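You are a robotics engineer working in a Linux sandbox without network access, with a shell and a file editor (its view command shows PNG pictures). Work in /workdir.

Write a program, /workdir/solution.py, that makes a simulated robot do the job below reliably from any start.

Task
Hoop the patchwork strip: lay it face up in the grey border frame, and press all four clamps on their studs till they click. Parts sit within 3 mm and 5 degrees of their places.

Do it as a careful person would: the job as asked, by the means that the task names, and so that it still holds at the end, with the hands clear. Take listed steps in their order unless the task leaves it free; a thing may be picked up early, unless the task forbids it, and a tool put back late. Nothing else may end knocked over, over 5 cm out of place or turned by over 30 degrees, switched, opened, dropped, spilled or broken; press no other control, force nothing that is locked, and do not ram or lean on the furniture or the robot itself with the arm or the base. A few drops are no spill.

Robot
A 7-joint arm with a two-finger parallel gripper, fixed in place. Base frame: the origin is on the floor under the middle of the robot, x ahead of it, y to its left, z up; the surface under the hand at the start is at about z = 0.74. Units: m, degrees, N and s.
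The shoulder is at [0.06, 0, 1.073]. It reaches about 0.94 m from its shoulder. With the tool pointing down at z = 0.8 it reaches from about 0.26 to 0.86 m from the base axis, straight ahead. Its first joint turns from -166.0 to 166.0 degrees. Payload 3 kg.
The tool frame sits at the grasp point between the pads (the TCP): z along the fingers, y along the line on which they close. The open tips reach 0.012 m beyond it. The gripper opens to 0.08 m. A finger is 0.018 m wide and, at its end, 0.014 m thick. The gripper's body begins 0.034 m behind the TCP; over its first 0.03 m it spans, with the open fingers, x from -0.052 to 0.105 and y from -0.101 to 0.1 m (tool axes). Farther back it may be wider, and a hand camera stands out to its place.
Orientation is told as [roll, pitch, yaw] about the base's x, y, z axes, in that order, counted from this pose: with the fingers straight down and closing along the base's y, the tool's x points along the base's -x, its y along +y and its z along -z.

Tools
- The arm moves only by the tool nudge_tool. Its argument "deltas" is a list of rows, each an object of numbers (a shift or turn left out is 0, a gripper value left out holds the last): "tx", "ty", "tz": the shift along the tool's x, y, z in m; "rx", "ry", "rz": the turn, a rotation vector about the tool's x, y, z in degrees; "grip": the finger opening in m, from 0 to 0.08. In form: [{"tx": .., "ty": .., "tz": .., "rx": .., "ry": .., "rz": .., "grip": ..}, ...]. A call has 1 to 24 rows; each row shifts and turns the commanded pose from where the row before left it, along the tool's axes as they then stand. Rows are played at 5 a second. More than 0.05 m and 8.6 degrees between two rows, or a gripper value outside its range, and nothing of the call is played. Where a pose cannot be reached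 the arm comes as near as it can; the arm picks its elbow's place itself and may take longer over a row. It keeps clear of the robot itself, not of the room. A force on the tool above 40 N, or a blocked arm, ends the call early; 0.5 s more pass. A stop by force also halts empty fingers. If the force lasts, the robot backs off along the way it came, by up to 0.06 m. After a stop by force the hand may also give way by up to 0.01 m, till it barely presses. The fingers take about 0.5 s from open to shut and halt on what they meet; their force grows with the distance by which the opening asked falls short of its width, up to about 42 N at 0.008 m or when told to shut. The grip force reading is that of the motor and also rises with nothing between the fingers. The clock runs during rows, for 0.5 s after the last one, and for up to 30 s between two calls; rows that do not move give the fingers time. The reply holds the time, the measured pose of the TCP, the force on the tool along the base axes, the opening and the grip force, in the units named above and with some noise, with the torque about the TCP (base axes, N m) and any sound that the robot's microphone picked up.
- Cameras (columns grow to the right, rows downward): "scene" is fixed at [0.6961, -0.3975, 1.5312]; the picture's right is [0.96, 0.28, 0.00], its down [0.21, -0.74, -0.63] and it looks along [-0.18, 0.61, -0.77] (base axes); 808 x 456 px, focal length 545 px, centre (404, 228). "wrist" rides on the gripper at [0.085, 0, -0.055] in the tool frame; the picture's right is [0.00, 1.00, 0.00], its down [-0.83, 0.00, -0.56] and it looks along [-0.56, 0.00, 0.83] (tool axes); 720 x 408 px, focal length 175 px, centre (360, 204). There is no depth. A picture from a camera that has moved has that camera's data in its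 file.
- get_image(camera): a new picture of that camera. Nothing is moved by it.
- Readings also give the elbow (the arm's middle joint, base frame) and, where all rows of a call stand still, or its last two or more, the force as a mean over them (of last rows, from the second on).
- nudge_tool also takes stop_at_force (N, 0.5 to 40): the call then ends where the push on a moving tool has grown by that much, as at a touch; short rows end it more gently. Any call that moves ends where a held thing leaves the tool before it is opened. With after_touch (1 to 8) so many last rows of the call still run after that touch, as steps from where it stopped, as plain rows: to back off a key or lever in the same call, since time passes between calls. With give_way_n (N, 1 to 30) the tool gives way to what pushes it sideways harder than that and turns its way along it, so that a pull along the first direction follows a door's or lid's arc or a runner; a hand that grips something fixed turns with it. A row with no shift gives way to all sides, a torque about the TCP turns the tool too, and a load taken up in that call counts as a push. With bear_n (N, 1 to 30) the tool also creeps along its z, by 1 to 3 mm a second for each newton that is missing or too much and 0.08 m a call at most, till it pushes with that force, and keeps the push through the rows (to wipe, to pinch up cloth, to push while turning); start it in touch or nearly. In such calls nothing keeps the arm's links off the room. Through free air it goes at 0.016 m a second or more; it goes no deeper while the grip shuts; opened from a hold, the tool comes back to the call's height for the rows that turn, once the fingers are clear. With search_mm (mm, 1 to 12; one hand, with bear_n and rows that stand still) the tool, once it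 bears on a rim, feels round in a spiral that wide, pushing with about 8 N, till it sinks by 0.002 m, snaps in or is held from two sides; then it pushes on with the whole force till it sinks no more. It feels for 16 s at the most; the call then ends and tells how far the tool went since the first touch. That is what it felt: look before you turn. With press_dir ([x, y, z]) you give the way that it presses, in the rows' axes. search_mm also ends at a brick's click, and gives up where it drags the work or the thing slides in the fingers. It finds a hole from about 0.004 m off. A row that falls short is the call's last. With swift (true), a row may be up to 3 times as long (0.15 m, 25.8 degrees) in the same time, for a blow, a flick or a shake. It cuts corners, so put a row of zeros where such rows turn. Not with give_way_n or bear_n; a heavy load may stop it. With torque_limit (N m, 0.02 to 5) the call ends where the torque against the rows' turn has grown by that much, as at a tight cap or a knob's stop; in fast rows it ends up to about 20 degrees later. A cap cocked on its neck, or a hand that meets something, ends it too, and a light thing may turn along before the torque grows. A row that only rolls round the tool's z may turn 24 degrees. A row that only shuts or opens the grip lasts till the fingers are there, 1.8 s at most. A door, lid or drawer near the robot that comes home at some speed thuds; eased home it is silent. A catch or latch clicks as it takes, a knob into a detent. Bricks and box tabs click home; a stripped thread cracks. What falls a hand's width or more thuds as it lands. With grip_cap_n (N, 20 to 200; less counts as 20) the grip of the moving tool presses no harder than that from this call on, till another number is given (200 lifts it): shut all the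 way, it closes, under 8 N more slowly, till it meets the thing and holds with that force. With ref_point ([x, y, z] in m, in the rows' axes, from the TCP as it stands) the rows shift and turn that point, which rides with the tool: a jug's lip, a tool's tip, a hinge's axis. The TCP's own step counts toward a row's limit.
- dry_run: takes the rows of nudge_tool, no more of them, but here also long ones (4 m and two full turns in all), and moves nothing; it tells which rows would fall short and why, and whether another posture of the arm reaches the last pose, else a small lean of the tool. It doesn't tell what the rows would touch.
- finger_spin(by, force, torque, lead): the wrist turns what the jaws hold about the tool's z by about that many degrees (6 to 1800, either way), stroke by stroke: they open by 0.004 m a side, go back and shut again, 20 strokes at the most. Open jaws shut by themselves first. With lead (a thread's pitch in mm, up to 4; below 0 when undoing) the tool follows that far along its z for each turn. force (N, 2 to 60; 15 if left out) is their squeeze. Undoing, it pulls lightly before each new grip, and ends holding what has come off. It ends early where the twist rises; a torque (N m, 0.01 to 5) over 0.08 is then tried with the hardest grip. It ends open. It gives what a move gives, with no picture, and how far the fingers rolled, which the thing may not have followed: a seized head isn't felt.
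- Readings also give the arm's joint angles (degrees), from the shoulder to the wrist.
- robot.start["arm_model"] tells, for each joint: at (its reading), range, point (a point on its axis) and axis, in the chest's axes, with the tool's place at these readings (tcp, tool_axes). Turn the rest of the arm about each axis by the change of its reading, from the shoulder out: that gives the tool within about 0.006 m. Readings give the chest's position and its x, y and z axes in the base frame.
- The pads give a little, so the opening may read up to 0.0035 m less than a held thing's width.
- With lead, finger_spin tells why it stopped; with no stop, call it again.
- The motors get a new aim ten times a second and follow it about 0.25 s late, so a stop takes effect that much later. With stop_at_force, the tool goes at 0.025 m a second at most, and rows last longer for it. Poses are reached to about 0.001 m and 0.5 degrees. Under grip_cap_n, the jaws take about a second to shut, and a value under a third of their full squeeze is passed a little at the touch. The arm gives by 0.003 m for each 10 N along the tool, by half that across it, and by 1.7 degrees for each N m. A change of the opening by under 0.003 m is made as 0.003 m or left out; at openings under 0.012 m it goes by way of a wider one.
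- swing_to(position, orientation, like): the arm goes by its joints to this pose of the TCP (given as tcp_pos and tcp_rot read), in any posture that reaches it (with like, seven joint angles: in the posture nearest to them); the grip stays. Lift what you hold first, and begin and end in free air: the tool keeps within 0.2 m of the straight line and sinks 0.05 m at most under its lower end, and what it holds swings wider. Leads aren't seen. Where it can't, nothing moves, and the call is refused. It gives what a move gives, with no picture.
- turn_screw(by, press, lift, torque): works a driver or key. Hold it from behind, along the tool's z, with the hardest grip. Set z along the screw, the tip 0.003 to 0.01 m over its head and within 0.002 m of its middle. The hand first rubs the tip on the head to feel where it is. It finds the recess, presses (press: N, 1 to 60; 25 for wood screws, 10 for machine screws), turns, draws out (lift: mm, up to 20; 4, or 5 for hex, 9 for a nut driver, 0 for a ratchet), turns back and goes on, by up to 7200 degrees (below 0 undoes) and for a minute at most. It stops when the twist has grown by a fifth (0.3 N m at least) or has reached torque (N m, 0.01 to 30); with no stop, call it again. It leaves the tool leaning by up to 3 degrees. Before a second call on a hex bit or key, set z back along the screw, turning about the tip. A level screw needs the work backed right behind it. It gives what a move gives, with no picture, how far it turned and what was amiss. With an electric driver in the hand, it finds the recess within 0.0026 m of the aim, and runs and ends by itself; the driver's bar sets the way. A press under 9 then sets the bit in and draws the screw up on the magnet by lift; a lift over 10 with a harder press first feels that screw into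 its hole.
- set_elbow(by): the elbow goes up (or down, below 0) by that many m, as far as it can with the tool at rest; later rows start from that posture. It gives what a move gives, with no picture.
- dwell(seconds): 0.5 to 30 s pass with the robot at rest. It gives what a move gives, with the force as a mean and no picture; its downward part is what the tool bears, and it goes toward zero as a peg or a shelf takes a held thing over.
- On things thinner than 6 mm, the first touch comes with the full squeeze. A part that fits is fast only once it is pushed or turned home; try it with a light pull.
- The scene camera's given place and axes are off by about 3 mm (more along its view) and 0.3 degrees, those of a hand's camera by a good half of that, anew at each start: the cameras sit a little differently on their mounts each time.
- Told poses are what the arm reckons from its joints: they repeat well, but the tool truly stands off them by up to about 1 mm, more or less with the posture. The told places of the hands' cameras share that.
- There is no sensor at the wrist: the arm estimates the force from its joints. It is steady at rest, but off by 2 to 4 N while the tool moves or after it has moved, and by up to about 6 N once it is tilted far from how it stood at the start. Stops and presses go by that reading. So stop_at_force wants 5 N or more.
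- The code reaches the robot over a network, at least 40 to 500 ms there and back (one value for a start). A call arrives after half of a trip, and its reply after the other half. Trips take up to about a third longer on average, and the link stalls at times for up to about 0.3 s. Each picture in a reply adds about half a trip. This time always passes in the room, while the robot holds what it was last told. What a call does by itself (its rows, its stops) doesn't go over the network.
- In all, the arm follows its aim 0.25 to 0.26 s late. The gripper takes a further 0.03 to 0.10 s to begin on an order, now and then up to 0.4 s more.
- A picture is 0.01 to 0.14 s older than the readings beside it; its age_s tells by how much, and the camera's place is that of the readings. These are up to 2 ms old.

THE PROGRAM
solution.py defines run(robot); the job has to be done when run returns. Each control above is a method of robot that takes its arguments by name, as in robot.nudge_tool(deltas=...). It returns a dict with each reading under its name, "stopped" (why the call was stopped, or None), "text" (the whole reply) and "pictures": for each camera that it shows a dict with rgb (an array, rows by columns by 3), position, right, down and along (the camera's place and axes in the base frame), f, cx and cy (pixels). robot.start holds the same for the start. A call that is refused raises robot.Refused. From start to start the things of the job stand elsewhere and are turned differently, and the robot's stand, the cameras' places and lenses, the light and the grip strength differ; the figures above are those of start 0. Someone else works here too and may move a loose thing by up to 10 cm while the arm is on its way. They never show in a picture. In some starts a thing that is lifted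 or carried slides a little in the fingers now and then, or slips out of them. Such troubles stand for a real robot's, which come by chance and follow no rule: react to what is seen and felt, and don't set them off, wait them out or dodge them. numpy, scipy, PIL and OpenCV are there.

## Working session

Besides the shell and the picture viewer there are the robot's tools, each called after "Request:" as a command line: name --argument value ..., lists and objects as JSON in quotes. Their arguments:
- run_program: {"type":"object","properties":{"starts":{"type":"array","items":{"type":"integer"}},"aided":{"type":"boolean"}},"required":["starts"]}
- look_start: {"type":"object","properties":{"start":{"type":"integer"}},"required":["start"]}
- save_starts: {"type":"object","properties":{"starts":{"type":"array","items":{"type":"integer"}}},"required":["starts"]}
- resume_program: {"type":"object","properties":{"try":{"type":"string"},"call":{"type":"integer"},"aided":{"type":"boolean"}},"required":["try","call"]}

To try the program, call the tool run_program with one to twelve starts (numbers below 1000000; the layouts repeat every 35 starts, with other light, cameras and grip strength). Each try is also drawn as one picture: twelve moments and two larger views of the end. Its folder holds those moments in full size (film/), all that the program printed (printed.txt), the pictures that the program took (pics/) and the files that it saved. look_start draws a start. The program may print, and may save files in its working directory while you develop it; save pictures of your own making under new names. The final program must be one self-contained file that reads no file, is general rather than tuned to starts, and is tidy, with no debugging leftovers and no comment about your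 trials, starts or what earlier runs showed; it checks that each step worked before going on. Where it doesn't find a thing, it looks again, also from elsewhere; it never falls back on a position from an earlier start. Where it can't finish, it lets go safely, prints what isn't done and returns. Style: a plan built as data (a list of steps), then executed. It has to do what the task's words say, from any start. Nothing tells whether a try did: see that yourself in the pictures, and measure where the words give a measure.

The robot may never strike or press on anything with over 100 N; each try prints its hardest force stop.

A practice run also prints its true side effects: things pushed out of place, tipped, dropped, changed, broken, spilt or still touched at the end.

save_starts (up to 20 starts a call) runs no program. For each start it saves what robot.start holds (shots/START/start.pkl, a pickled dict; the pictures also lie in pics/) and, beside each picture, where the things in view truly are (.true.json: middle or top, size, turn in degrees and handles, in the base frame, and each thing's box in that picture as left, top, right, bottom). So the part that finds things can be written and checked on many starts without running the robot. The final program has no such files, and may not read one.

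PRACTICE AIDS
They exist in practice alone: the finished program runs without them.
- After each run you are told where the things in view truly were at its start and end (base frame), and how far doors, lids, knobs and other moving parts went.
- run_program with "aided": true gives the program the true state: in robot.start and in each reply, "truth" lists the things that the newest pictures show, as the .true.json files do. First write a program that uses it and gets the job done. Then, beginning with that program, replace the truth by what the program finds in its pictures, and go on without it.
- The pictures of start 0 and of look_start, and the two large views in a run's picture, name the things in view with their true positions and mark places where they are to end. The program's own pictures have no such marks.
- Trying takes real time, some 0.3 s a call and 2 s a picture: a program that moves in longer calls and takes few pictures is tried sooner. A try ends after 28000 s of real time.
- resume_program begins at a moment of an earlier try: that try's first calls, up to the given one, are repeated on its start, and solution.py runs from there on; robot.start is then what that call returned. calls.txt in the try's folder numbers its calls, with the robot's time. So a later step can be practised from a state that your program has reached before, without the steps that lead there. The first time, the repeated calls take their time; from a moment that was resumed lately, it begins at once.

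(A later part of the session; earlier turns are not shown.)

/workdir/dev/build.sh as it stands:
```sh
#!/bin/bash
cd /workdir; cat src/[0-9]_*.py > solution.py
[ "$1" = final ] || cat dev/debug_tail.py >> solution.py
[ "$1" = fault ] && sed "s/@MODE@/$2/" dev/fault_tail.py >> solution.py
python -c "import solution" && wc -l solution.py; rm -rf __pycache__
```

```bash
cd /workdir && cat src/5_job.py
```

```text
# ---------------------------------------------------------------------------- the job

HOVER = 55 * MM                                   # the hand looks from that far over a grasp
CARRY_Z = FRAME_Z + 20 * MM                       # the underside of a carried part
IN_THE_FINGERS = np.array([5 * MM, 0.6 * MM, 2.5 * MM, 0.7, 4, 0.7])    # along the tool's axes
# How far a part may be from its seat, as shifts and turns, and still count as being there.
ON_THE_FRAME = np.array([30 * MM, 35 * MM, 16 * MM, 35, 10, 15])
IN_THE_RECESS = np.array([1.5 * MM, 1.5 * MM, 0.9 * MM, 0.7, 0.7, 2])
ON_THE_STUDS = np.array([2.5 * MM, 2.5 * MM, 3 * MM, 5, 4, 4])
PUSHES = (33, CREEP), (36, 2 * CREEP), (39, SLOW)    # force and pace; a faster push ends harder
Held = namedtuple("Held", "model hold width")


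def flips(part):
    return np.array([part, part @ pose(yaw=180)])


def squared(hold):
    """A hold after the pads have centred the part and squared it to themselves."""
    inside = np.linalg.inv(hold)
    across = inside[:3, np.abs(inside[1, :3]).argmax()]
    turn = np.degrees(np.cross(across * np.sign(across[1]), (0, 1, 0)))
    inside[:3, :3], inside[1, 3] = twists(np.r_[0, 0, 0, turn])[0, :3, :3] @ inside[:3, :3], 0
    return np.linalg.inv(inside)


class Job:
    def __init__(self, robot):
        self.robot, self.arm = robot, Arm(robot)
        self.home = self.arm.pose
        self.jig = self.frame = self.held = None
        self.wrist_error, self.scene_error = np.zeros(3), np.zeros(3)
        self.loose, self.fitted = [], []

    # ---- what stands where

    def obstacles(self, but=None):
        return ([box.moved(self.jig) for box in [BENCH, BOARD, FRAME, *STOPS, *STUDS, *RESTS, *KEEP_OUT]]
                + [part.box for part in self.fitted + self.loose if part is not but])

    def on_bench(self, points):
        points = placed(np.linalg.inv(self.jig), points)
        return BENCH.covers(points) & ~np.any([box.covers(points) for box in KEEP_OUT], axis=0)

    def missing(self, kind):
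        return kind.count - sum(part.kind is kind for part in self.fitted)

    def note(self, sightings, guesses=()):
        """Keep the newest places of the loose parts; guesses only fill the gaps."""
        kept = []
        for part in [*sightings, *self.loose, *guesses]:
            known = sum(other.kind is part.kind for other in kept)
            if known < self.missing(part.kind) and not any(other.is_same(part) for other in kept):
                kept.append(part)
        self.loose = kept

    def forget(self, part):
        self.loose = [other for other in self.loose if not part.is_same(other)]

    def lies_near(self, part, seat, within):
        steps = np.array([step_between(self.frame @ seat, turned) for turned in flips(part.pose)])
        return part.model is part.kind and (np.abs(steps) < within).all(1).any()

    def count_as_fitted(self, part):
        self.forget(part)
        self.fitted.append(part)

    # ---- looking

    def view(self, camera="wrist", picture=None):
        picture = picture or self.arm.picture(camera)
        hand = [box.moved(self.arm.pose) for box in [*fingers(self.arm.gap), PALM]]
        error = self.scene_error if camera == "scene" else self.arm.pose[:3, :3] @ self.wrist_error
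        return View(picture, error, hand + [part.box for part in self.fitted if part.kind is not STRIP])

    def over(self, spot, height):
        """The upright tool over a spot, lined up with it and turned least from how it stands."""
        return self.handiest(flips(shifted(spot, UP * height)) @ DOWN)

    def handiest(self, tools):
        return tools[np.argmin(self.arm.turning(tools) + 1000 * ~self.arm.reaches(tools))]

    def views_from(self, tools):
        for tool in tools:
            if self.arm.reaches(tool) and (self.jig is None or self.room([tool], self.obstacles()) > 5 * MM):
                self.travel(tool)
                yield self.view()

    def survey(self):
        """Pictures of the bench from here, and then from more and more other places."""
        yield self.view("scene")
        yield self.view()
        if self.jig is None:
            lookouts = [pose(yaw=turn) @ self.home for turn in (-30, 30, 0)]
        else:
            lookouts = [self.jig @ pose(x, y, 0.15, yaw=90) @ DOWN
                        for x, y in ((0, -0.12), (-0.2, -0.1), (-0.15, 0.08), (0.12, 0.04), (0.2, -0.12))]
        for view in self.views_from(lookouts):
            yield view
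            yield self.view("scene")

    def glances(self):
        """Pictures of what lies under the hand: from here, then from either side, against glare and cover."""
        yield self.view()
        upright = level(self.arm.pose @ DOWN)
        nearer = shifted(upright, 0.08 * (self.arm.shoulder - upright[:3, 3]))
        yield from self.views_from(nearer @ pose(yaw=turn) @ DOWN for turn in (75, -75))

    def take_stock(self, view):
        """Note the loose parts in a picture; gives those that it shows beyond doubt."""
        sure, guesses = [], []
        for kind in filter(self.missing, (STRIP, LONG, SHORT)):
            height = (self.jig @ STRIP_REST)[2, 3] if kind is STRIP else TABLE_Z + kind.box.half[2]
            found = view.search(kind, height, self.on_bench)
            sure += [Part(kind, at) for at, score in found if score > kind.threshold + 0.1]
            guesses += [Part(kind, at) for at, score in found if score > kind.threshold]
        self.note(sure, guesses)
        return sure

    def recall(self, kind):
        """The nearest loose part of a kind, where it was last seen."""
        if all(part.kind is not kind for part in self.loose):
            for view in self.survey():
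                if any(part.kind is kind for part in self.take_stock(view)):
                    break
        parts = [part for part in self.loose if part.kind is kind]
        if not parts:
            raise Trouble(f"no {kind.name} is to be seen")
        return min(parts, key=lambda part: apart(part.pose, self.frame))

    def measure(self, expected):
        """The part that should lie about there, with its exact place from the hand camera."""
        def around(radius, points):
            return self.on_bench(points) & (np.linalg.norm(points[:, :2] - expected.pose[:2, 3], axis=1) < radius)

        self.forget(expected)
        ground = Ground([box.moved(self.jig) for box in [BOARD, *STOPS, FRAME, RECESS, *STUDS, *RESTS]]
                        + [part.box for part in self.fitted])
        for view in self.glances():
            self.take_stock(view)
            for radius in expected.model.box.half[0] + np.array([0.02, 0.14]):
                part = view.locate(expected, functools.partial(around, radius), ground)
                if part:
                    self.note([part])
                    return part
        raise Trouble(f"the {expected.kind.name} is not where it was")

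    def measure_frame(self, view):
        fit = view.fit(JIG, self.jig, IN_ITS_STOPS)
        if fit.support > 0.45:
            self.frame = level(fit.pose)

    def measure_held(self, view):
        """See how the part sits in the fingers now."""
        model, hold, _ = self.held
        spread = (np.abs(hold[:3, :3]) @ IN_THE_FINGERS.reshape(2, 3).T).T.ravel()
        expected = self.arm.pose @ np.linalg.inv(squared(hold))
        fit = view.fit(model, expected, spread)
        if fit.support < 0.85:
            fit = strongest([fit, view.fit(model, expected, 3 * spread)])
        if fit.support < 0.55:
            raise Trouble(f"the {model.name} is not in the fingers as it should be")
        self.held = self.held._replace(hold=np.linalg.inv(fit.pose) @ self.arm.pose)
        view.block(model.box.moved(fit.pose))

    def inspect(self, kind, seat):
        """Look at a part that should be on its seat; gives it where it is."""
        expected = Part(kind, self.frame @ seat)
        self.travel(self.over(expected.pose, 0.065))
        view = self.view()
        fit = view.fit(kind, expected.pose, LYING_ANY_WAY)
        if fit.support < 0.55:
            return self.measure(expected)
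        part = Part(kind, fit.pose)
        if kind is not STRIP:
            view.block(part.box)
        self.measure_frame(view)
        self.note([part])
        return part

    # ---- moving about

    def room(self, tools, obstacles):
        """The least distance that the hand and what it holds keep from the obstacles."""
        points = hand_points(round(self.arm.gap, 3))
        if self.held:
            points = np.r_[points, placed(np.linalg.inv(self.held.hold), self.held.model.box.edge_points(8 * MM))]
        return clearance(placed(np.array(tools), points), obstacles)

    def travel(self, target):
        """Go by the first way that is free: straight, raised, or turning over the frame."""
        if self.jig is None:
            return self.arm.move(target)
        ends, obstacles = [self.arm.aim, target], self.obstacles()
        raised = [at_height(end, max(ends[0][2, 3], ends[1][2, 3]) + 15 * MM) for end in ends]
        central = [shifted(end, (self.jig[:3, 3] - end[:3, 3]) * (1, 1, 0)) for end in raised]
        enough = min(6 * MM, self.room(ends, obstacles)) - MM

        def freedom(way):
            poses = np.array(self.arm.path(way, 15 * MM))
            return min(enough, self.room(poses, obstacles)) - (~self.arm.reaches(poses, -2 * MM)).any()

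        self.arm.move(*max([[target], [*raised, target], [raised[0], *central, raised[1], target]], key=freedom))

    def carrying(self, tool):
        """The tool's pose, raised or lowered till the held part just clears the jig."""
        box = self.held.model.box.moved(tool @ np.linalg.inv(self.held.hold))
        return shifted(tool, UP * (CARRY_Z - box.bottom()))

    # ---- working with the fingertips

    def fingertip_pose(self, part):
        """A pose with the shut fingertips on a part's top: upright on its middle, or leaning to reach it."""
        tools = [self.over(level(part.touch_spot), FINGERTIP)]
        for lean, along, turn in grid((0, 15, 30, 38), (0, 0.7, -0.7), (0, 180)):
            spot = (part.touch_spot @ pose(along * part.model.box.half[0]))[:3, 3]
            outward = np.angle(complex(*(spot - self.arm.shoulder)[:2]), deg=True)
            tools.append(pose(*spot, outward) @ pose(z=9 * MM * np.sin(np.radians(lean)), pitch=-lean)
                         @ pose(z=FINGERTIP, yaw=turn) @ DOWN)
        obstacles = self.obstacles(but=part)
        for tool in tools:
            if self.arm.reaches(tool) and clearance(placed(shifted(tool, 3 * MM * UP), hand_points(0)), obstacles) > 0:
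                return tool
        self.forget(part)
        raise Trouble(f"the {part.model.name} is out of reach")

    def touch(self, part):
        tool = self.fingertip_pose(part)
        self.arm.grip(0, 20)
        self.travel(shifted(tool, 20 * MM * UP))
        if not self.arm.lower(tool[2, 3] - 8 * MM, 5, gently=15 * MM):
            raise Trouble(f"the fingertips missed the {part.model.name}")

    def press(self, part, push):
        self.touch(part)
        self.arm.press(*push)
        self.arm.rise(25 * MM)

    def draw_in(self, strip):
        """Draw the strip lengthwise by its top, a little past its place: it lags, and the recess stops it."""
        off = step_between(self.frame, strip.pose)[0]
        self.touch(strip)
        self.arm.slide(-self.frame[:3, 0] * (off + 3 * MM * np.sign(off)))

    def push_in(self, strip):
        """Push in the long edge of the strip that stands out, with the fingers between the studs."""
        side = max(flips(self.frame), key=lambda turned: step_between(turned, strip.pose)[1]) @ pose(yaw=90)
        edge = placed(np.linalg.inv(side), strip.box.corners())[:, 0].max()
        self.arm.grip(0.038)
        self.travel(self.over(side @ pose(edge + 13 * MM), FINGERTIP + 25 * MM))
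        if not self.arm.lower(FRAME_Z + FINGERTIP + MM, 6):
            way = side[:3, 0] * (strip.model.box.half[1] - edge - 5 * MM)
            self.arm.follow(self.arm.path([shifted(self.arm.aim, way)], 2 * CREEP), stop_at_force=8)
            self.arm.move(shifted(self.arm.aim, side[:3, 0] * 3 * MM))
        self.arm.rise(25 * MM)

    def drag(self, part):
        """Draw a part by its top to where it lies flat, has more room and is nearer; gives it there."""
        self.touch(part)
        self.forget(part)
        floor = part.box.bottom()
        obstacles = [box for box in self.obstacles() if box.top() > floor + 3 * MM]
        flat = at_height(level(part.pose), floor + part.model.box.half[2])
        surface = part.model.box.edge_points(5 * MM, faces=1)

        def gain(way):
            rooms = [clearance(placed(part.pose, surface) + share * way + 2 * MM * UP, obstacles)
                     for share in (0, 0.1, 0.3, 0.6, 1)]
            tools = np.array([shifted(self.arm.aim, share * way + 3 * MM * UP) for share in (0.5, 1)])
            free = min(rooms) > min(rooms[0], 3 * MM) - MM and self.room(tools, obstacles) > 0
            there = Part(part.model, shifted(flat, way))
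            return (min(clearance(placed(there.pose, surface), obstacles), 0.025)
                    + min(finger_room(there, obstacles), 0.01)
                    - max(self.arm.posture(there.pose @ DOWN)[0], 0.68) + (free and self.arm.reaches(tools).all()))

        ways = [pose(yaw=turn)[:3, 0] * length for length, turn in grid((0.03, 0.05, 0.07), range(0, 360, 15))]
        way = max(ways, key=gain)
        self.arm.slide(way)
        moved = Part(part.model, shifted(flat, way))
        self.note([moved])
        return moved

    def topple(self, part):
        """Tip over a clamp that lies on its side, by a stroke sideways and upward."""
        _, half_width, half_height = part.model.box.half
        beside = level(part.pose) @ pose(y=-half_width - 18 * MM)
        self.arm.grip(0, 20)
        self.travel(self.over(beside, FINGERTIP + 25 * MM))
        self.arm.move(shifted(self.arm.aim, -24 * MM * UP), pace=SLOW)
        self.arm.move(shifted(self.arm.aim, beside[:3, :3] @ (0, 24 * MM, 13 * MM)), pace=2 * CREEP)
        self.arm.rise(25 * MM)
        self.forget(part)
        self.note([Part(part.kind, part.pose @ pose(0, half_width + half_height, half_width - half_height))])

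    # ---- taking and putting down

    def approach(self, kind, seat, within):
        """Hover over a loose part till the fingers can take it; gives it, and a grasp unless it is at its seat."""
        part, seen_from = self.recall(kind), None
        for _ in range(12):
            grasp, room = best_grasp(self.arm, part, self.obstacles())
            hover = shifted(part.pose @ grasp.hold if grasp else self.fingertip_pose(part), UP * HOVER)
            self.travel(hover)
            if grasp and abs(self.arm.gap - grasp.opening) > MM:
                self.arm.grip(grasp.opening)
            if seen_from is None or apart(seen_from, hover) > 0.03:
                part, seen_from = self.measure(part), hover
                if self.lies_near(part, seat, within):
                    return part, None
            elif room < LEAST_ROOM:
                part, seen_from = self.drag(part), None
            else:
                return part, grasp
        raise Trouble(f"the fingers can't get at the {kind.name}")

    def pick(self, part, grasp):
        model, height = part.model, (part.pose @ grasp.hold)[2, 3]
        self.arm.lower(height, 8, gently=15 * MM)
        if self.arm.pose[2, 3] > height + 3 * MM:
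            raise Trouble(f"the fingers met something on the way to the {model.name}")
        self.arm.grip(model.handling.opening, model.handling.force)
        if abs(self.arm.gap - grasp.width + MM) > 2.5 * MM:
            self.arm.grip(grasp.opening)
            raise Trouble(f"the fingers did not close on the {model.name}")
        self.held = Held(model, squared(np.linalg.inv(part.pose) @ self.arm.pose), grasp.width)
        self.forget(part)
        self.arm.rise(max(10 * MM, self.carrying(self.arm.aim)[2, 3] - self.arm.aim[2, 3]))
        self.measure_held(self.view())

    def release(self):
        self.arm.grip(self.held.width + 8 * MM)
        self.held = None
        self.arm.rise(45 * MM)

    def free_spots(self):
        """Places where the held part would be easy to take again, the handiest first."""
        model, hold, _ = self.held
        if model is STRIP:
            spots = flips(self.jig @ STRIP_REST)
        else:
            spots = [at_height(self.jig @ pose(x, y, 0, yaw), TABLE_Z + model.box.half[2]) for x, y, yaw
                     in grid(np.linspace(-0.28, 0.24, 14), np.linspace(-0.24, 0.16, 11), range(0, 360, 45))]
        obstacles = self.obstacles()
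        for spot in sorted(spots, key=lambda spot: apart(spot, self.arm.pose) + apart(spot, self.frame)
                           + self.arm.turning(spot @ hold) * MM):
            tool = spot @ hold
            roomy = model is STRIP or (
                self.arm.reaches(tool, 0.04) and self.arm.reaches(flips(spot) @ DOWN, 0.04).any()
                and clearance(model.box.moved(spot).edge_points(0.01), obstacles[1:]) > 0.042)
            if roomy and self.arm.reaches(tool) and self.room([shifted(tool, 10 * MM * UP)], obstacles) > LEAST_ROOM:
                yield spot

    def set_aside(self):
        """Put the held part down on a free spot, lying flat."""
        model, hold, _ = self.held
        part = Part(model, next(self.free_spots(), None))
        if part.pose is None:
            raise Trouble(f"there is no free spot for the {model.name}")
        self.travel(self.carrying(part.pose @ hold))
        self.arm.lower((part.pose @ hold)[2, 3] - 3 * MM, 6)
        self.note([part])
        self.release()
        if model is not part.kind:
            self.topple(part)

    def seating_pose(self, seat):
        return self.handiest(flips(self.frame @ seat) @ self.held.hold)

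    def held_well(self, seat):
        """Whether the part can go to its seat, and be pressed there, as it is held."""
        model, hold, _ = self.held
        tips = placed(hold, FINGERTIP * UP[None])[0]
        return (model is model.shapes[0] and self.arm.reaches(self.seating_pose(seat))
                and tilt_of(hold) < 13 and abs(hold[2, 1]) < 0.035
                and np.linalg.norm(tips[:2]) < model.handling.off_centre
                and tips[2] > model.handling.tip_heights[0] - model.box.half[2] - 2 * MM)

    def bring(self, kind, seat, within):
        """Hold a part exactly over its seat, taking it anew if it sits badly; gives one that lies there already."""
        for _ in range(4):
            part, grasp = self.approach(kind, seat, within)
            if grasp is None:
                return part
            self.pick(part, grasp)
            if self.held_well(seat) and self.line_up(seat):
                return None
            self.set_aside()
        raise Trouble(f"the {kind.name} won't sit well in the fingers")

    def line_up(self, seat):
        """Look at the held part and the frame together, and correct; tell whether it is still held well."""
        self.travel(self.carrying(self.seating_pose(seat)))
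        view = self.view()
        self.measure_held(view)
        self.measure_frame(view)
        if not self.held_well(seat):
            return False
        self.arm.move(shifted(self.seating_pose(seat), UP * (self.held.model.handling.descent + 4 * MM)), pace=SLOW)
        return True

    def set_on_studs(self, seat):
        for again in (True, True, False):
            home, clicks = self.seating_pose(seat)[2, 3], self.arm.clicks
            # A firm first push lets the studs' chamfers draw the clamp in.
            self.arm.lower(home - 12 * MM, 16, gently=30 * MM)
            if self.arm.pose[2, 3] > home + STUD_HEIGHT / 2:
                self.arm.feel_for_fit()
            if self.arm.pose[2, 3] < home + STUD_HEIGHT / 2:
                if self.arm.clicks == clicks:
                    self.arm.press(*PUSHES[0])
                return self.release()
            self.arm.rise(10 * MM)
            if not (again and self.line_up(seat)):
                raise Trouble(f"the {self.held.model.name} did not find its studs")

    def holding(self):
        return self.held is not None and abs(self.arm.gap - self.held.width) < 2 * MM

    def recover(self):
        """Get the hand empty and up, without dropping anything."""
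        if self.holding():
            with contextlib.suppress(Trouble):
                self.arm.rise(max(0, self.carrying(self.arm.aim)[2, 3] - self.arm.aim[2, 3]))
                return self.set_aside()
        if self.held:
            if self.holding():
                self.arm.lower(self.arm.aim[2, 3] - 0.06, 6, gently=0.03)
            below = at_height(level(self.arm.pose @ np.linalg.inv(self.held.hold)), FRAME_Z)
            self.note([Part(self.held.model, below)])
            self.release()
        elif self.arm.pose[2, 3] < FRAME_Z + 0.05:
            self.arm.rise(0.04)

    # ---- the steps

    def find_jig(self):
        """Find the jig, then see it from two sides, which also shows how far the cameras are off."""
        def in_reach(points):
            return np.abs(np.linalg.norm(points[:, :2], axis=1) - 0.67) < 0.38

        self.jig = None
        first = [self.view(camera, picture) for camera, picture in sorted(self.robot.start["pictures"].items())]
        for view in itertools.chain(first, self.survey()):
            strips = view.search(STRIP, FRAME_Z + STRIP_REST[2, 3], in_reach)[:1]
            hints = [turned @ np.linalg.inv(STRIP_REST) for strip, _ in strips for turned in flips(strip)]
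            found = view.search(JIG, FRAME_Z, in_reach, hints, seeds=8000)
            if found and found[0][1] > JIG.threshold:
                break
        else:
            raise Trouble("the frame is not to be seen")
        rough = self.jig = self.frame = found[0][0]
        self.take_stock(view)
        equations, places, headings = [], [], []
        for turn in (90, 0):
            self.travel(self.over(self.jig @ pose(yaw=turn), 0.08))
            close = self.view()
            start = close.climb(close.likeness, JIG, [self.jig] * 4, (0.01, 0.01, 0, 0, 0, 2))[0][0]
            fit = close.fit(JIG, start, (3 * MM, 3 * MM, 3 * MM, 0.3, 0.3, 1.5))
            if fit.support < 0.5:
                raise Trouble("the frame is not where it seemed to be")
            self.jig = pose(*fit.pose[:2, 3], FRAME_Z, yaw_of(fit.pose))
            equations.append(np.c_[np.eye(3, 2), -self.arm.pose[:3, :3]])
            places.append(fit.pose[:3, 3] - FRAME_Z * UP)
            headings.append(np.exp(1j * np.radians(yaw_of(fit.pose))))
        solution = np.linalg.lstsq(np.vstack(equations), np.concatenate(places), rcond=None)[0]
        self.jig = self.frame = pose(*solution[:2], FRAME_Z, np.angle(sum(headings), deg=True))
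        self.wrist_error = solution[2:]
        correction = self.jig[:3, 3] - rough[:3, 3]
        self.loose = [Part(model, shifted(at, correction)) for model, at in self.loose]
        if view is first[0]:
            self.scene_error = correction

    def lay(self, kind, seat):
        """Lay the strip in the frame's recess, and work it in if it lies on the rim or the studs."""
        part = self.bring(kind, seat, ON_THE_FRAME)
        if self.held:
            self.arm.lower(self.seating_pose(seat)[2, 3] - MM, 5)
            self.release()
            part = self.inspect(kind, seat)
        for stroke in (*[self.draw_in, self.push_in] * 3, None):
            if self.lies_near(part, seat, IN_THE_RECESS):
                return self.count_as_fitted(part)
            if not (stroke and self.lies_near(part, seat, ON_THE_FRAME)):
                raise Trouble("the strip is not down in the frame")
            stroke(part)
            part = self.inspect(kind, seat)

    def clamp(self, kind, seat):
        """Set a clamp on its studs and press it till it clicks."""
        clicks = self.arm.clicks
        self.bring(kind, seat, ON_THE_STUDS)
        if self.held:
            self.set_on_studs(seat)
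        for push in (*PUSHES, None):
            part = self.inspect(kind, seat)
            if not self.lies_near(part, seat, ON_THE_STUDS):
                raise Trouble(f"the {kind.name} is not on its studs")
            if self.arm.clicks > clicks:
                return self.count_as_fitted(Part(kind, self.frame @ seat))
            if push:
                self.press(part, push)
        raise Trouble(f"the {kind.name} did not click")

    def press_home(self):
        """Press again if a clamp has popped off since it clicked."""
        clamps = [part for part in self.fitted if part.kind is not STRIP]
        for part in clamps:
            if self.arm.clicks - self.arm.pops < len(clamps):
                self.press(part, PUSHES[1])
        if self.arm.clicks - self.arm.pops < len(clamps):
            raise Trouble("a clamp has popped off and won't click again")

    def withdraw(self):
        self.arm.rise(0.1)


Step = namedtuple("Step", "name action arguments vital")
PLAN = [
    Step("find the frame", Job.find_jig, (), True),
    Step("lay the strip in the frame", Job.lay, (STRIP, pose(z=-1.5 * MM)), True),
    Step("press on the far long clamp", Job.clamp, (LONG, pose(0, 34.5 * MM, 7 * MM)), False),
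    Step("press on the near long clamp", Job.clamp, (LONG, pose(0, -34.5 * MM, 7 * MM)), False),
    Step("press on the left short clamp", Job.clamp, (SHORT, pose(-87 * MM, 0, 7 * MM, yaw=90)), False),
    Step("press on the right short clamp", Job.clamp, (SHORT, pose(87 * MM, 0, 7 * MM, yaw=90)), False),
    Step("see that all clamps hold", Job.press_home, (), False),
    Step("take the hand away", Job.withdraw, (), False),
]
ATTEMPTS = 6


def carry_out(job, step):
    for _ in range(ATTEMPTS):
        try:
            step.action(job, *step.arguments)
            return True
        except (Trouble, job.robot.Refused) as trouble:
            print(f"{step.name}: {trouble}")
        try:
            job.recover()
        except (Trouble, job.robot.Refused) as trouble:
            print(f"letting go: {trouble}")
    return False


def run(robot):
    job, undone = Job(robot), []
    for index, step in enumerate(PLAN):
        if not carry_out(job, step):
            undone += PLAN[index:-1] if step.vital else [step]
            if step.vital:
                break
    print("Not done: " + "; ".join(step.name for step in undone) if undone else "The strip is hooped.")
```

```bash
cd /workdir && cat dev/debug_tail.py dev/fault_tail.py dev/ed.py dev/t6.py && dev/build.sh
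```

```text
# ======== DEV ONLY ========
import pickle as _pk, time as _tm, traceback as _tb, sys as _sys
import builtins
_out=None; _print=builtins.print
def print(*a):
    _print(*a,file=_out,flush=True)
    if str(a[0]).startswith(('!!!','Not done','The strip is')): _print(*[str(x)[:600] for x in a])
_T={'t':0,'n':-1,'robot':None,'log':[]}
def _d(T): return f'({T[0,3]*1e3:.1f},{T[1,3]*1e3:.1f},{T[2,3]*1e3:.1f}) y{yaw_of(T):.1f} t{tilt_of(T):.1f}'
def _caller():
    f=_sys._getframe(2); n=[]
    while f and f.f_code.co_name not in('carry_out','run'):
        if not f.f_code.co_name.startswith(('_','<')): n.append(f.f_code.co_name)
        f=f.f_back
    return '/'.join(n[::-1][-4:])
_play=Arm.play
def _p(self,rows,**o):
    r=self.robot.nudge_tool(deltas=rows,**o); self.read(r); _T['t']=r['time_s']
    ex=' | '.join(l for l in r['text'].split('\n') if l.startswith(('heard','stopped','the tool went')))
    ex=re.sub(r'stopped in row (\d+): the force on the tool changed.*',r'TOUCH\1',ex)
    e=step_between(self.aim,self.pose); ev=np.round((self.pose-self.aim)[:3,3]*1e3,1).tolist()
    print(f"{r['time_s']:.1f} {_caller()} n{len(rows)} {[v for k,v in o.items() if k!='press_dir'] or ''} {r['tcp_pos']} {r['tcp_rot']} e{ev}/{np.linalg.norm(e[3:]):.1f} F{r['ft_force']} g{r['finger_gap']}/{r['finger_force']} {ex[:170]}")
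    if self.stopped: self.aim=self.pose
Arm.play=_p
_vi=View.__init__
def _v(self,picture,correction=0.0,blockers=()):
    _vi(self,picture,correction,blockers); _T['n']+=1; self.n=_T['n']
    _T['log'].append(dict(pic=picture,correction=correction,blockers=[tuple(b) for b in blockers],fits=[],who=_caller(),t=_T['t']))
View.__init__=_v
_fit=View.fit
def _f(self,model,prior,spread):
    r=_fit(self,model,prior,spread); nm=getattr(model,'name','frame')
    print(f'   pic{self.n} {_caller()} {nm} {_d(r.pose)} sup {r.support:.2f} moved {np.round(step_between(prior,r.pose)*[1e3,1e3,1e3,1,1,1],1).tolist()}')
    _T['log'][self.n]['fits'].append((nm,prior,spread,r.pose,r.support)); return r
View.fit=_f
_se=View.search
def _s(self,model,*a,**k):
    r=_se(self,model,*a,**k); print(f'   pic{self.n} search {getattr(model,"name","frame")}',' '.join(f'{s:.2f}{_d(p)}' for p,s in r[:3] if s>.45)); return r
View.search=_s
_bg=best_grasp
def best_grasp(arm,part,obstacles):
    g,room=_bg(arm,part,obstacles); model,part=part
    if g is not None:
        e=Rotation.from_matrix((g.hold@DOWN)[:3,:3]).as_euler('xyz',degrees=True); tip=placed(g.hold,np.array([[0,0,.012]]))[0]*1e3
        print(f'   grasp c{g.cost:.1f} room{room*1e3:.1f} off{tip[0]+tip[1]:.0f} z{tip[2]+model.box.half[2]*1e3:.1f} lean{e[1]:.0f} sl{e[0]:.0f} w{g.width*1e3:.0f}/{g.opening*1e3:.0f} stretch {arm.posture(part@g.hold)[0]:.3f}')
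    return g,room
_co=carry_out
def carry_out(job,step):
    print('=====',step.name); r=_co(job,step)
    if step.action is Job.find_jig: print('   errors',np.round(job.wrist_error*1e3,1),np.round(job.scene_error*1e3,1))
    return r
_ins=Job.inspect
def _i(self,model,seat):
    r=_ins(self,model,seat); q=min((step_between(self.frame@seat,t) for t in flips(r.pose)),key=lambda s:abs(s[5])); print('   INSPECT',r.model.name,np.round(q*[1e3,1e3,1e3,1,1,1],2).tolist()); return r
_me=Job.measure
def _m(self,e):
    r=_me(self,e); print('   MEASURED',r.model.name,_d(np.linalg.inv(self.jig)@r.pose)); return r
Job.measure=_m
Job.inspect=_i
_ph=Job.withdraw
def _w(self):
    _ph(self); print('!!! clicks',self.arm.clicks,'pops',self.arm.pops,'searches',_T.get('s',0),'smooth',_T.get('m',0),'aside',_T.get('a',0),'drag',_T.get('d',0),'tip-press',_T.get('p',0),'topple',_T.get('o',0))
PLAN[-1]=PLAN[-1]._replace(action=_w)
def _count(c,n,k):
    f=getattr(c,n)
    def _g(*a,**kw):
        _T[k]=_T.get(k,0)+1; return f(*a,**kw)
    setattr(c,n,_g)
for _a in ((Arm,'feel_for_fit','s'),(Job,'draw_in','m'),(Job,'push_in','m'),(Job,'set_aside','a'),(Job,'drag','d'),(Job,'press','p'),(Job,'topple','o')): _count(*_a)
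_Tr=Trouble.__init__
def _t(self,*a): _Tr(self,*a); print('!!!!!',_T['t'],*a)
Trouble.__init__=_t
_run=run
def run(robot):
    global _out
    _out=open('log.txt','w'); _T.update(n=-1,log=[],s=0,m=0,a=0,d=0,p=0,o=0)
    try: _run(robot)
    except Exception: print('!!!!! CRASH',_tb.format_exc())
    finally: _pk.dump(_T['log'],open('views.pkl','wb'))

# ======== practice only: deliberate drops ========
_lu=Job.line_up; _F={}
MODE='@MODE@'
def _line_up(self,seat):
    if 'rng' not in _F: _F['rng']=np.random.default_rng(int(np.asarray(self.robot.start['pictures']['scene']['rgb'],np.int64).sum()))
    rng=_F['rng']; key=seat.tobytes(); strip=self.held.model is STRIP
    if key not in _F:
        _F[key]=1
        if (strip and MODE in('strip','all')) or (not strip and MODE in('clamps','all') and rng.random()<0.8):
            way=self.arm.path([self.carrying(self.seating_pose(seat))],3*MM)
            k=1+int(len(way)*(0.6+0.4*rng.random() if strip else 0.45+0.55*rng.random()))
            end=way[min(k,len(way))-1]
            if strip: end=end@twists([rng.normal()*.004,0,0,0,rng.normal()*3,rng.normal()*1.5])[0]
            self.arm.move(end)
            self.arm.grip(self.held.width+0.012)
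            raise Trouble('INJECTED drop of '+self.held.model.name+' at '+_d(np.linalg.inv(self.jig)@self.arm.pose))
    return _lu(self,seat)
Job.line_up=_line_up
if MODE=='strip': PLAN[2:-1]=[]
_run2=run
def run(robot):
    _F.clear(); _run2(robot)
def edit(p,*pairs):
    s=open(p).read()
    for a,b in pairs:
        assert s.count(a)==1,(p,a,s.count(a))
        s=s.replace(a,b)
    open(p,'w').write(s)
def between(p,a,b,new):
    s=open(p).read(); i=s.index(a); j=s.index(b,i) if b else len(s)
    open(p,'w').write(s[:i]+new+s[j:])
V,A,G,J,GEO='src/2_vision.py','src/3_arm.py','src/4_grasps.py','src/5_job.py','src/1_geometry.py'
exec(open('/workdir/dev/lib.py').read())
from truth import load
class R: pass
for s in range(35):
    d,o=load(s); r=R(); r.start=d; arm=Arm(r); J=o['jig']
    parts=[(m,T) for m,k in((STRIP,'strip'),(LONG,'long'),(SHORT,'short')) for T in o[k]]
    out=f'{s}:'; t=time.time()
    for m,T in parts:
        obs=[b.moved(J) for b in [BENCH,BOARD,FRAME,*STOPS,*STUDS,*RESTS,*KEEP_OUT]]+[n.box.moved(U) for n,U in parts if U is not T and n is not STRIP]
        g,room=best_grasp(arm,m,T,obs)
        if g is None: out+=f' | {m.name[:5]} NONE r={np.hypot(T[0,3]-.06,T[1,3]):.3f}'; continue
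        if g.cost<.1 and room>.004: continue
        e=Rotation.from_matrix((g.hold@DOWN)[:3,:3]).as_euler('xyz',degrees=True); tip=placed(g.hold,np.array([[0,0,.012]]))[0]*1e3
        out+=f' | {m.name[:5]} c{g.cost:.1f} room{room*1e3:.1f} off{tip[0]+tip[1]:.0f} z{tip[2]+m.box.half[2]*1e3:.1f} lean{e[1]:.0f} sl{e[0]:.0f} w{g.width*1e3:.0f}/{g.opening*1e3:.0f}'
    print(out,f'{time.time()-t:.1f}s')
print([len(grasps(m)) for m in (STRIP,LONG,SHORT)],len(hand_points(.03)))
1386 solution.py
```

Request:
run_program --starts '[65,66,67,68,69,70,71,72]'

```text
start 65: the program ran to its end; ended at 194 s after 107 calls; force stops 0; side effects: none; picture: runs/019_start65/film.png
truly, at the start (base frame, m): patchwork strip middle [0.753, 0.187, 0.766], turned -90.0 degrees; long frame clamp middle [0.465, 0.348, 0.747], turned 11.0 degrees; long frame clamp middle [0.691, -0.074, 0.747], turned -168.0 degrees; short frame clamp middle [0.74, 0.391, 0.747], turned 63.0 degrees; short frame clamp middle [0.493, 0.274, 0.747], turned -16.0 degrees; border frame middle [0.613, 0.187, 0.758], turned -90.0 degrees
truly, at the end (base frame, m): patchwork strip middle [0.613, 0.188, 0.756], turned -90.0 degrees; long frame clamp middle [0.648, 0.188, 0.765], turned -90.0 degrees; long frame clamp middle [0.58, 0.187, 0.765], turned -90.0 degrees; short frame clamp middle [0.614, 0.101, 0.765], turned 90.0 degrees; short frame clamp middle [0.613, 0.274, 0.765], turned -90.0 degrees; border frame middle [0.614, 0.187, 0.758], turned -90.0 degrees; number ring middle [0.632, -0.143, 0.76], turned -90.0 degrees; thumb nut middle [0.58, -0.143, 0.762], turned -90.0 degrees; tension spring middle [0.684, -0.143, 0.766], turned -90.0 degrees; parts board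 middle [0.658, -0.143, 0.752], turned 0.0 degrees; spring cup middle [0.736, -0.143, 0.76], turned -90.0 degrees; tensioner block middle [0.648, -0.283, 0.788], turned -90.0 degrees
!!! clicks 4 pops 0 searches 0 smooth 0 aside 1 drag 0 tip-press 0 topple 0
The strip is hooped.

start 66: the program ran to its end; ended at 205 s after 104 calls; force stops 0; side effects: none; picture: runs/019_start66/film.png
truly, at the start (base frame, m): patchwork strip middle [0.753, 0.087, 0.766], turned -90.0 degrees; long frame clamp middle [0.769, 0.263, 0.747], turned -170.0 degrees; long frame clamp middle [0.851, -0.043, 0.747], turned 86.0 degrees; short frame clamp middle [0.826, 0.199, 0.747], turned 160.0 degrees; short frame clamp middle [0.667, -0.063, 0.747], turned -19.0 degrees; thumb nut middle [0.58, -0.243, 0.762], turned -90.0 degrees; number ring middle [0.632, -0.243, 0.76], turned -90.0 degrees; tensioner block middle [0.648, -0.383, 0.788], turned -90.0 degrees; parts board middle [0.658, -0.243, 0.752], turned 0.0 degrees; tension spring middle [0.684, -0.243, 0.766], turned -90.0 degrees; scrap tray middle [0.598, -0.533, 0.749], turned -90.0 degrees; spring cup middle [0.736, -0.243, 0.76], turned -90.0 degrees
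truly, at the end (base frame, m): patchwork strip middle [0.613, 0.087, 0.756], turned -90.0 degrees; long frame clamp middle [0.648, 0.087, 0.765], turned 90.0 degrees; long frame clamp middle [0.58, 0.087, 0.765], turned -90.0 degrees; short frame clamp middle [0.613, 0.0, 0.765], turned 90.0 degrees; short frame clamp middle [0.614, 0.173, 0.765], turned 90.0 degrees; border frame middle [0.614, 0.087, 0.758], turned -90.0 degrees; number ring middle [0.632, -0.243, 0.76], turned -90.0 degrees; thumb nut middle [0.58, -0.243, 0.762], turned -90.0 degrees; tension spring middle [0.684, -0.243, 0.766], turned -90.0 degrees; parts board middle [0.658, -0.243, 0.752], turned 0.0 degrees; spring cup middle [0.736, -0.243, 0.76], turned -90.0 degrees; tensioner block middle [0.648, -0.383, 0.788], turned -90.0 degrees
!!!!! 81.0 the fingers met something on the way to the long clamp
!!! clicks 4 pops 0 searches 2 smooth 0 aside 0 drag 0 tip-press 0 topple 0
The strip is hooped.

start 67: the program ran to its end; ended at 230 s after 123 calls; force stops 0; side effects: none; picture: runs/019_start67/film.png
truly, at the start (base frame, m): patchwork strip middle [0.753, 0.087, 0.766], turned -90.0 degrees; long frame clamp middle [0.717, 0.39, 0.747], turned -164.0 degrees; long frame clamp middle [0.653, -0.104, 0.747], turned 161.0 degrees; short frame clamp middle [0.487, 0.15, 0.747], turned -20.0 degrees; short frame clamp middle [0.532, -0.096, 0.747], turned -134.0 degrees; border frame middle [0.613, 0.087, 0.758], turned -90.0 degrees; thumb nut middle [0.58, -0.243, 0.762], turned -90.0 degrees; number ring middle [0.632, -0.243, 0.76], turned -90.0 degrees; tension spring middle [0.684, -0.243, 0.766], turned -90.0 degrees; parts board middle [0.658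, -0.243, 0.752], turned 0.0 degrees; spring cup middle [0.736, -0.243, 0.76], turned -90.0 degrees
truly, at the end (base frame, m): patchwork strip middle [0.614, 0.088, 0.756], turned -90.0 degrees; long frame clamp middle [0.579, 0.087, 0.765], turned 90.0 degrees; long frame clamp middle [0.647, 0.087, 0.765], turned 90.0 degrees; short frame clamp middle [0.613, 0.173, 0.765], turned -90.0 degrees; short frame clamp middle [0.614, 0.0, 0.765], turned -89.0 degrees; border frame middle [0.613, 0.087, 0.758], turned -90.0 degrees; thumb nut middle [0.58, -0.243, 0.762], turned -90.0 degrees; number ring middle [0.632, -0.243, 0.76], turned -90.0 degrees; tension spring middle [0.684, -0.243, 0.766], turned -90.0 degrees; parts board middle [0.658, -0.243, 0.752], turned 0.0 degrees; spring cup middle [0.736, -0.243, 0.76], turned -90.0 degrees; tensioner block middle [0.648, -0.383, 0.788], turned -90.0 degrees
!!! clicks 4 pops 0 searches 1 smooth 2 aside 1 drag 0 tip-press 0 topple 0
The strip is hooped.

start 68: the program ran to its end; ended at 199 s after 111 calls; force stops 1, the hardest at 40 N; side effects: none; picture: runs/019_start68/film.png
truly, at the start (base frame, m): patchwork strip middle [0.753, 0.087, 0.766], turned -90.0 degrees; long frame clamp middle [0.618, 0.33, 0.747], turned 85.0 degrees; long frame clamp middle [0.476, -0.088, 0.747], turned -162.0 degrees; short frame clamp middle [0.859, 0.257, 0.747], turned 97.0 degrees; short frame clamp middle [0.721, -0.074, 0.747], turned 66.0 degrees; border frame middle [0.613, 0.087, 0.758], turned -90.0 degrees
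truly, at the end (base frame, m): patchwork strip middle [0.614, 0.088, 0.756], turned -90.0 degrees; long frame clamp middle [0.58, 0.088, 0.765], turned 90.0 degrees; long frame clamp middle [0.648, 0.088, 0.765], turned -90.0 degrees; short frame clamp middle [0.614, 0.001, 0.765], turned 90.0 degrees; short frame clamp middle [0.614, 0.174, 0.765], turned 90.0 degrees; border frame middle [0.614, 0.088, 0.758], turned -90.0 degrees; number ring middle [0.632, -0.243, 0.76], turned -90.0 degrees; thumb nut middle [0.58, -0.243, 0.762], turned -90.0 degrees; tension spring middle [0.684, -0.243, 0.766], turned -90.0 degrees; parts board middle [0.658, -0.243, 0.752], turned 0.0 degrees; spring cup middle [0.736, -0.243, 0.76], turned -90.0 degrees; tensioner block middle [0.648, -0.383, 0.788], turned -90.0 degrees
!!! clicks 4 pops 0 searches 0 smooth 1 aside 1 drag 0 tip-press 0 topple 0
The strip is hooped.

start 69: the program ran to its end; ended at 254 s after 127 calls; force stops 0; side effects: none; picture: runs/019_start69/film.png
truly, at the start (base frame, m): patchwork strip middle [0.753, 0.287, 0.766], turned -90.0 degrees; long frame clamp middle [0.512, 0.391, 0.747], turned 107.0 degrees; long frame clamp middle [0.392, 0.249, 0.747], turned 133.0 degrees; short frame clamp middle [0.711, 0.565, 0.747], turned -163.0 degrees; short frame clamp middle [0.818, 0.193, 0.747], turned -153.0 degrees; border frame middle [0.613, 0.287, 0.758], turned -90.0 degrees; thumb nut middle [0.58, -0.043, 0.762], turned -90.0 degrees
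truly, at the end (base frame, m): patchwork strip middle [0.614, 0.287, 0.756], turned -90.0 degrees; long frame clamp middle [0.647, 0.287, 0.765], turned 90.0 degrees; long frame clamp middle [0.579, 0.287, 0.765], turned 90.0 degrees; short frame clamp middle [0.613, 0.2, 0.765], turned 90.0 degrees; short frame clamp middle [0.614, 0.373, 0.765], turned -90.0 degrees; border frame middle [0.613, 0.287, 0.758], turned -90.0 degrees; number ring middle [0.632, -0.043, 0.76], turned -90.0 degrees; thumb nut middle [0.58, -0.043, 0.762], turned -90.0 degrees; tension spring middle [0.684, -0.043, 0.766], turned -90.0 degrees; parts board middle [0.658, -0.043, 0.752], turned 0.0 degrees; spring cup middle [0.736, -0.043, 0.76], turned -90.0 degrees; tensioner block middle [0.648, -0.183, 0.788], turned -90.0 degrees
!!! clicks 4 pops 0 searches 0 smooth 1 aside 2 drag 0 tip-press 0 topple 0
The strip is hooped.

start 70: the program ran to its end; ended at 238 s after 112 calls; force stops 0; side effects: none; picture: runs/019_start70/film.png
truly, at the start (base frame, m): patchwork strip middle [0.753, 0.187, 0.766], turned -90.0 degrees; long frame clamp middle [0.755, 0.401, 0.747], turned -30.0 degrees; long frame clamp middle [0.622, -0.051, 0.747], turned 145.0 degrees; short frame clamp middle [0.643, 0.386, 0.747], turned 150.0 degrees; short frame clamp middle [0.856, 0.038, 0.747], turned 47.0 degrees; thumb nut middle [0.58, -0.143, 0.762], turned -90.0 degrees; number ring middle [0.632, -0.143, 0.76], turned -90.0 degrees; tensioner block middle [0.648, -0.283, 0.788], turned -90.0 degrees; scrap tray middle [0.598, -0.433, 0.749], turned -90.0 degrees; tension spring middle [0.684, -0.143, 0.766], turned -90.0 degrees; parts board middle [0.658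, -0.143, 0.752], turned 0.0 degrees
truly, at the end (base frame, m): patchwork strip middle [0.614, 0.187, 0.756], turned -90.0 degrees; long frame clamp middle [0.579, 0.187, 0.765], turned -90.0 degrees; long frame clamp middle [0.647, 0.186, 0.765], turned 90.0 degrees; short frame clamp middle [0.614, 0.273, 0.765], turned 90.0 degrees; short frame clamp middle [0.613, 0.1, 0.765], turned 89.0 degrees; border frame middle [0.613, 0.187, 0.758], turned -90.0 degrees; number ring middle [0.632, -0.143, 0.76], turned -90.0 degrees; thumb nut middle [0.58, -0.143, 0.762], turned -90.0 degrees; tension spring middle [0.684, -0.143, 0.766], turned -90.0 degrees; parts board middle [0.658, -0.143, 0.752], turned 0.0 degrees; spring cup middle [0.736, -0.143, 0.76], turned -90.0 degrees; tensioner block middle [0.648, -0.283, 0.788], turned -90.0 degrees
!!! clicks 4 pops 0 searches 1 smooth 1 aside 1 drag 0 tip-press 0 topple 0
The strip is hooped.

start 71: the program ran to its end; ended at 182 s after 106 calls; force stops 0; side effects: none; picture: runs/019_start71/film.png
truly, at the start (base frame, m): patchwork strip middle [0.753, 0.287, 0.766], turned -90.0 degrees; long frame clamp middle [0.828, 0.287, 0.747], turned 82.0 degrees; long frame clamp middle [0.68, 0.089, 0.747], turned -107.0 degrees; short frame clamp middle [0.388, 0.325, 0.747], turned 147.0 degrees; short frame clamp middle [0.767, 0.072, 0.747], turned 42.0 degrees
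truly, at the end (base frame, m): patchwork strip middle [0.614, 0.288, 0.756], turned -90.0 degrees; long frame clamp middle [0.579, 0.287, 0.765], turned 90.0 degrees; long frame clamp middle [0.647, 0.287, 0.765], turned -90.0 degrees; short frame clamp middle [0.613, 0.374, 0.765], turned 90.0 degrees; short frame clamp middle [0.614, 0.201, 0.765], turned 89.0 degrees; border frame middle [0.613, 0.287, 0.758], turned -90.0 degrees; number ring middle [0.632, -0.043, 0.76], turned -90.0 degrees; thumb nut middle [0.58, -0.043, 0.762], turned -90.0 degrees; tension spring middle [0.684, -0.043, 0.766], turned -90.0 degrees; parts board middle [0.658, -0.043, 0.752], turned 0.0 degrees; spring cup middle [0.736, -0.043, 0.76], turned -90.0 degrees; tensioner block middle [0.648, -0.183, 0.788], turned -90.0 degrees
!!!!! 59.9 the arm was stopped: stopped in row 4: the held thing left the tool; the commanded pose is now the measured one
!!! clicks 4 pops 0 searches 1 smooth 1 aside 0 drag 0 tip-press 0 topple 0
The strip is hooped.

start 72: the program ran to its end; ended at 191 s after 105 calls; force stops 0; side effects: none; picture: runs/019_start72/film.png
truly, at the start (base frame, m): patchwork strip middle [0.803, 0.287, 0.766], turned -90.0 degrees; long frame clamp middle [0.737, 0.49, 0.747], turned -2.0 degrees; long frame clamp middle [0.696, 0.099, 0.747], turned -116.0 degrees; short frame clamp middle [0.59, 0.523, 0.747], turned -90.0 degrees; short frame clamp middle [0.782, 0.119, 0.747], turned 122.0 degrees; thumb nut middle [0.63, -0.043, 0.762], turned -90.0 degrees; tensioner block middle [0.698, -0.183, 0.788], turned -90.0 degrees; number ring middle [0.682, -0.043, 0.76], turned -90.0 degrees; tension spring middle [0.734, -0.043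, 0.766], turned -90.0 degrees; parts board middle [0.708, -0.043, 0.752], turned 0.0 degrees; scrap tray middle [0.648, -0.333, 0.749], turned -90.0 degrees; spring cup middle [0.786, -0.043, 0.76], turned -90.0 degrees; rusty disc middle [0.808, -0.193, 0.742], turned -90.0 degrees; spare disc holder middle [0.768, -0.323, 0.752], turned -90.0 degrees
truly, at the end (base frame, m): patchwork strip middle [0.664, 0.288, 0.756], turned -90.0 degrees; long frame clamp middle [0.63, 0.288, 0.765], turned -90.0 degrees; long frame clamp middle [0.698, 0.288, 0.765], turned -90.0 degrees; short frame clamp middle [0.664, 0.201, 0.765], turned -90.0 degrees; short frame clamp middle [0.664, 0.374, 0.765], turned 90.0 degrees; border frame middle [0.664, 0.288, 0.758], turned -90.0 degrees; number ring middle [0.682, -0.043, 0.76], turned -90.0 degrees; thumb nut middle [0.63, -0.043, 0.762], turned -90.0 degrees; tension spring middle [0.734, -0.043, 0.766], turned -90.0 degrees; parts board middle [0.708, -0.043, 0.752], turned 0.0 degrees; spring cup middle [0.786, -0.043, 0.76], turned -90.0 degrees; tensioner block middle [0.698, -0.183, 0.788], turned -90.0 degrees
!!! clicks 4 pops 0 searches 0 smooth 0 aside 1 drag 0 tip-press 0 topple 0
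The strip is hooped.
```

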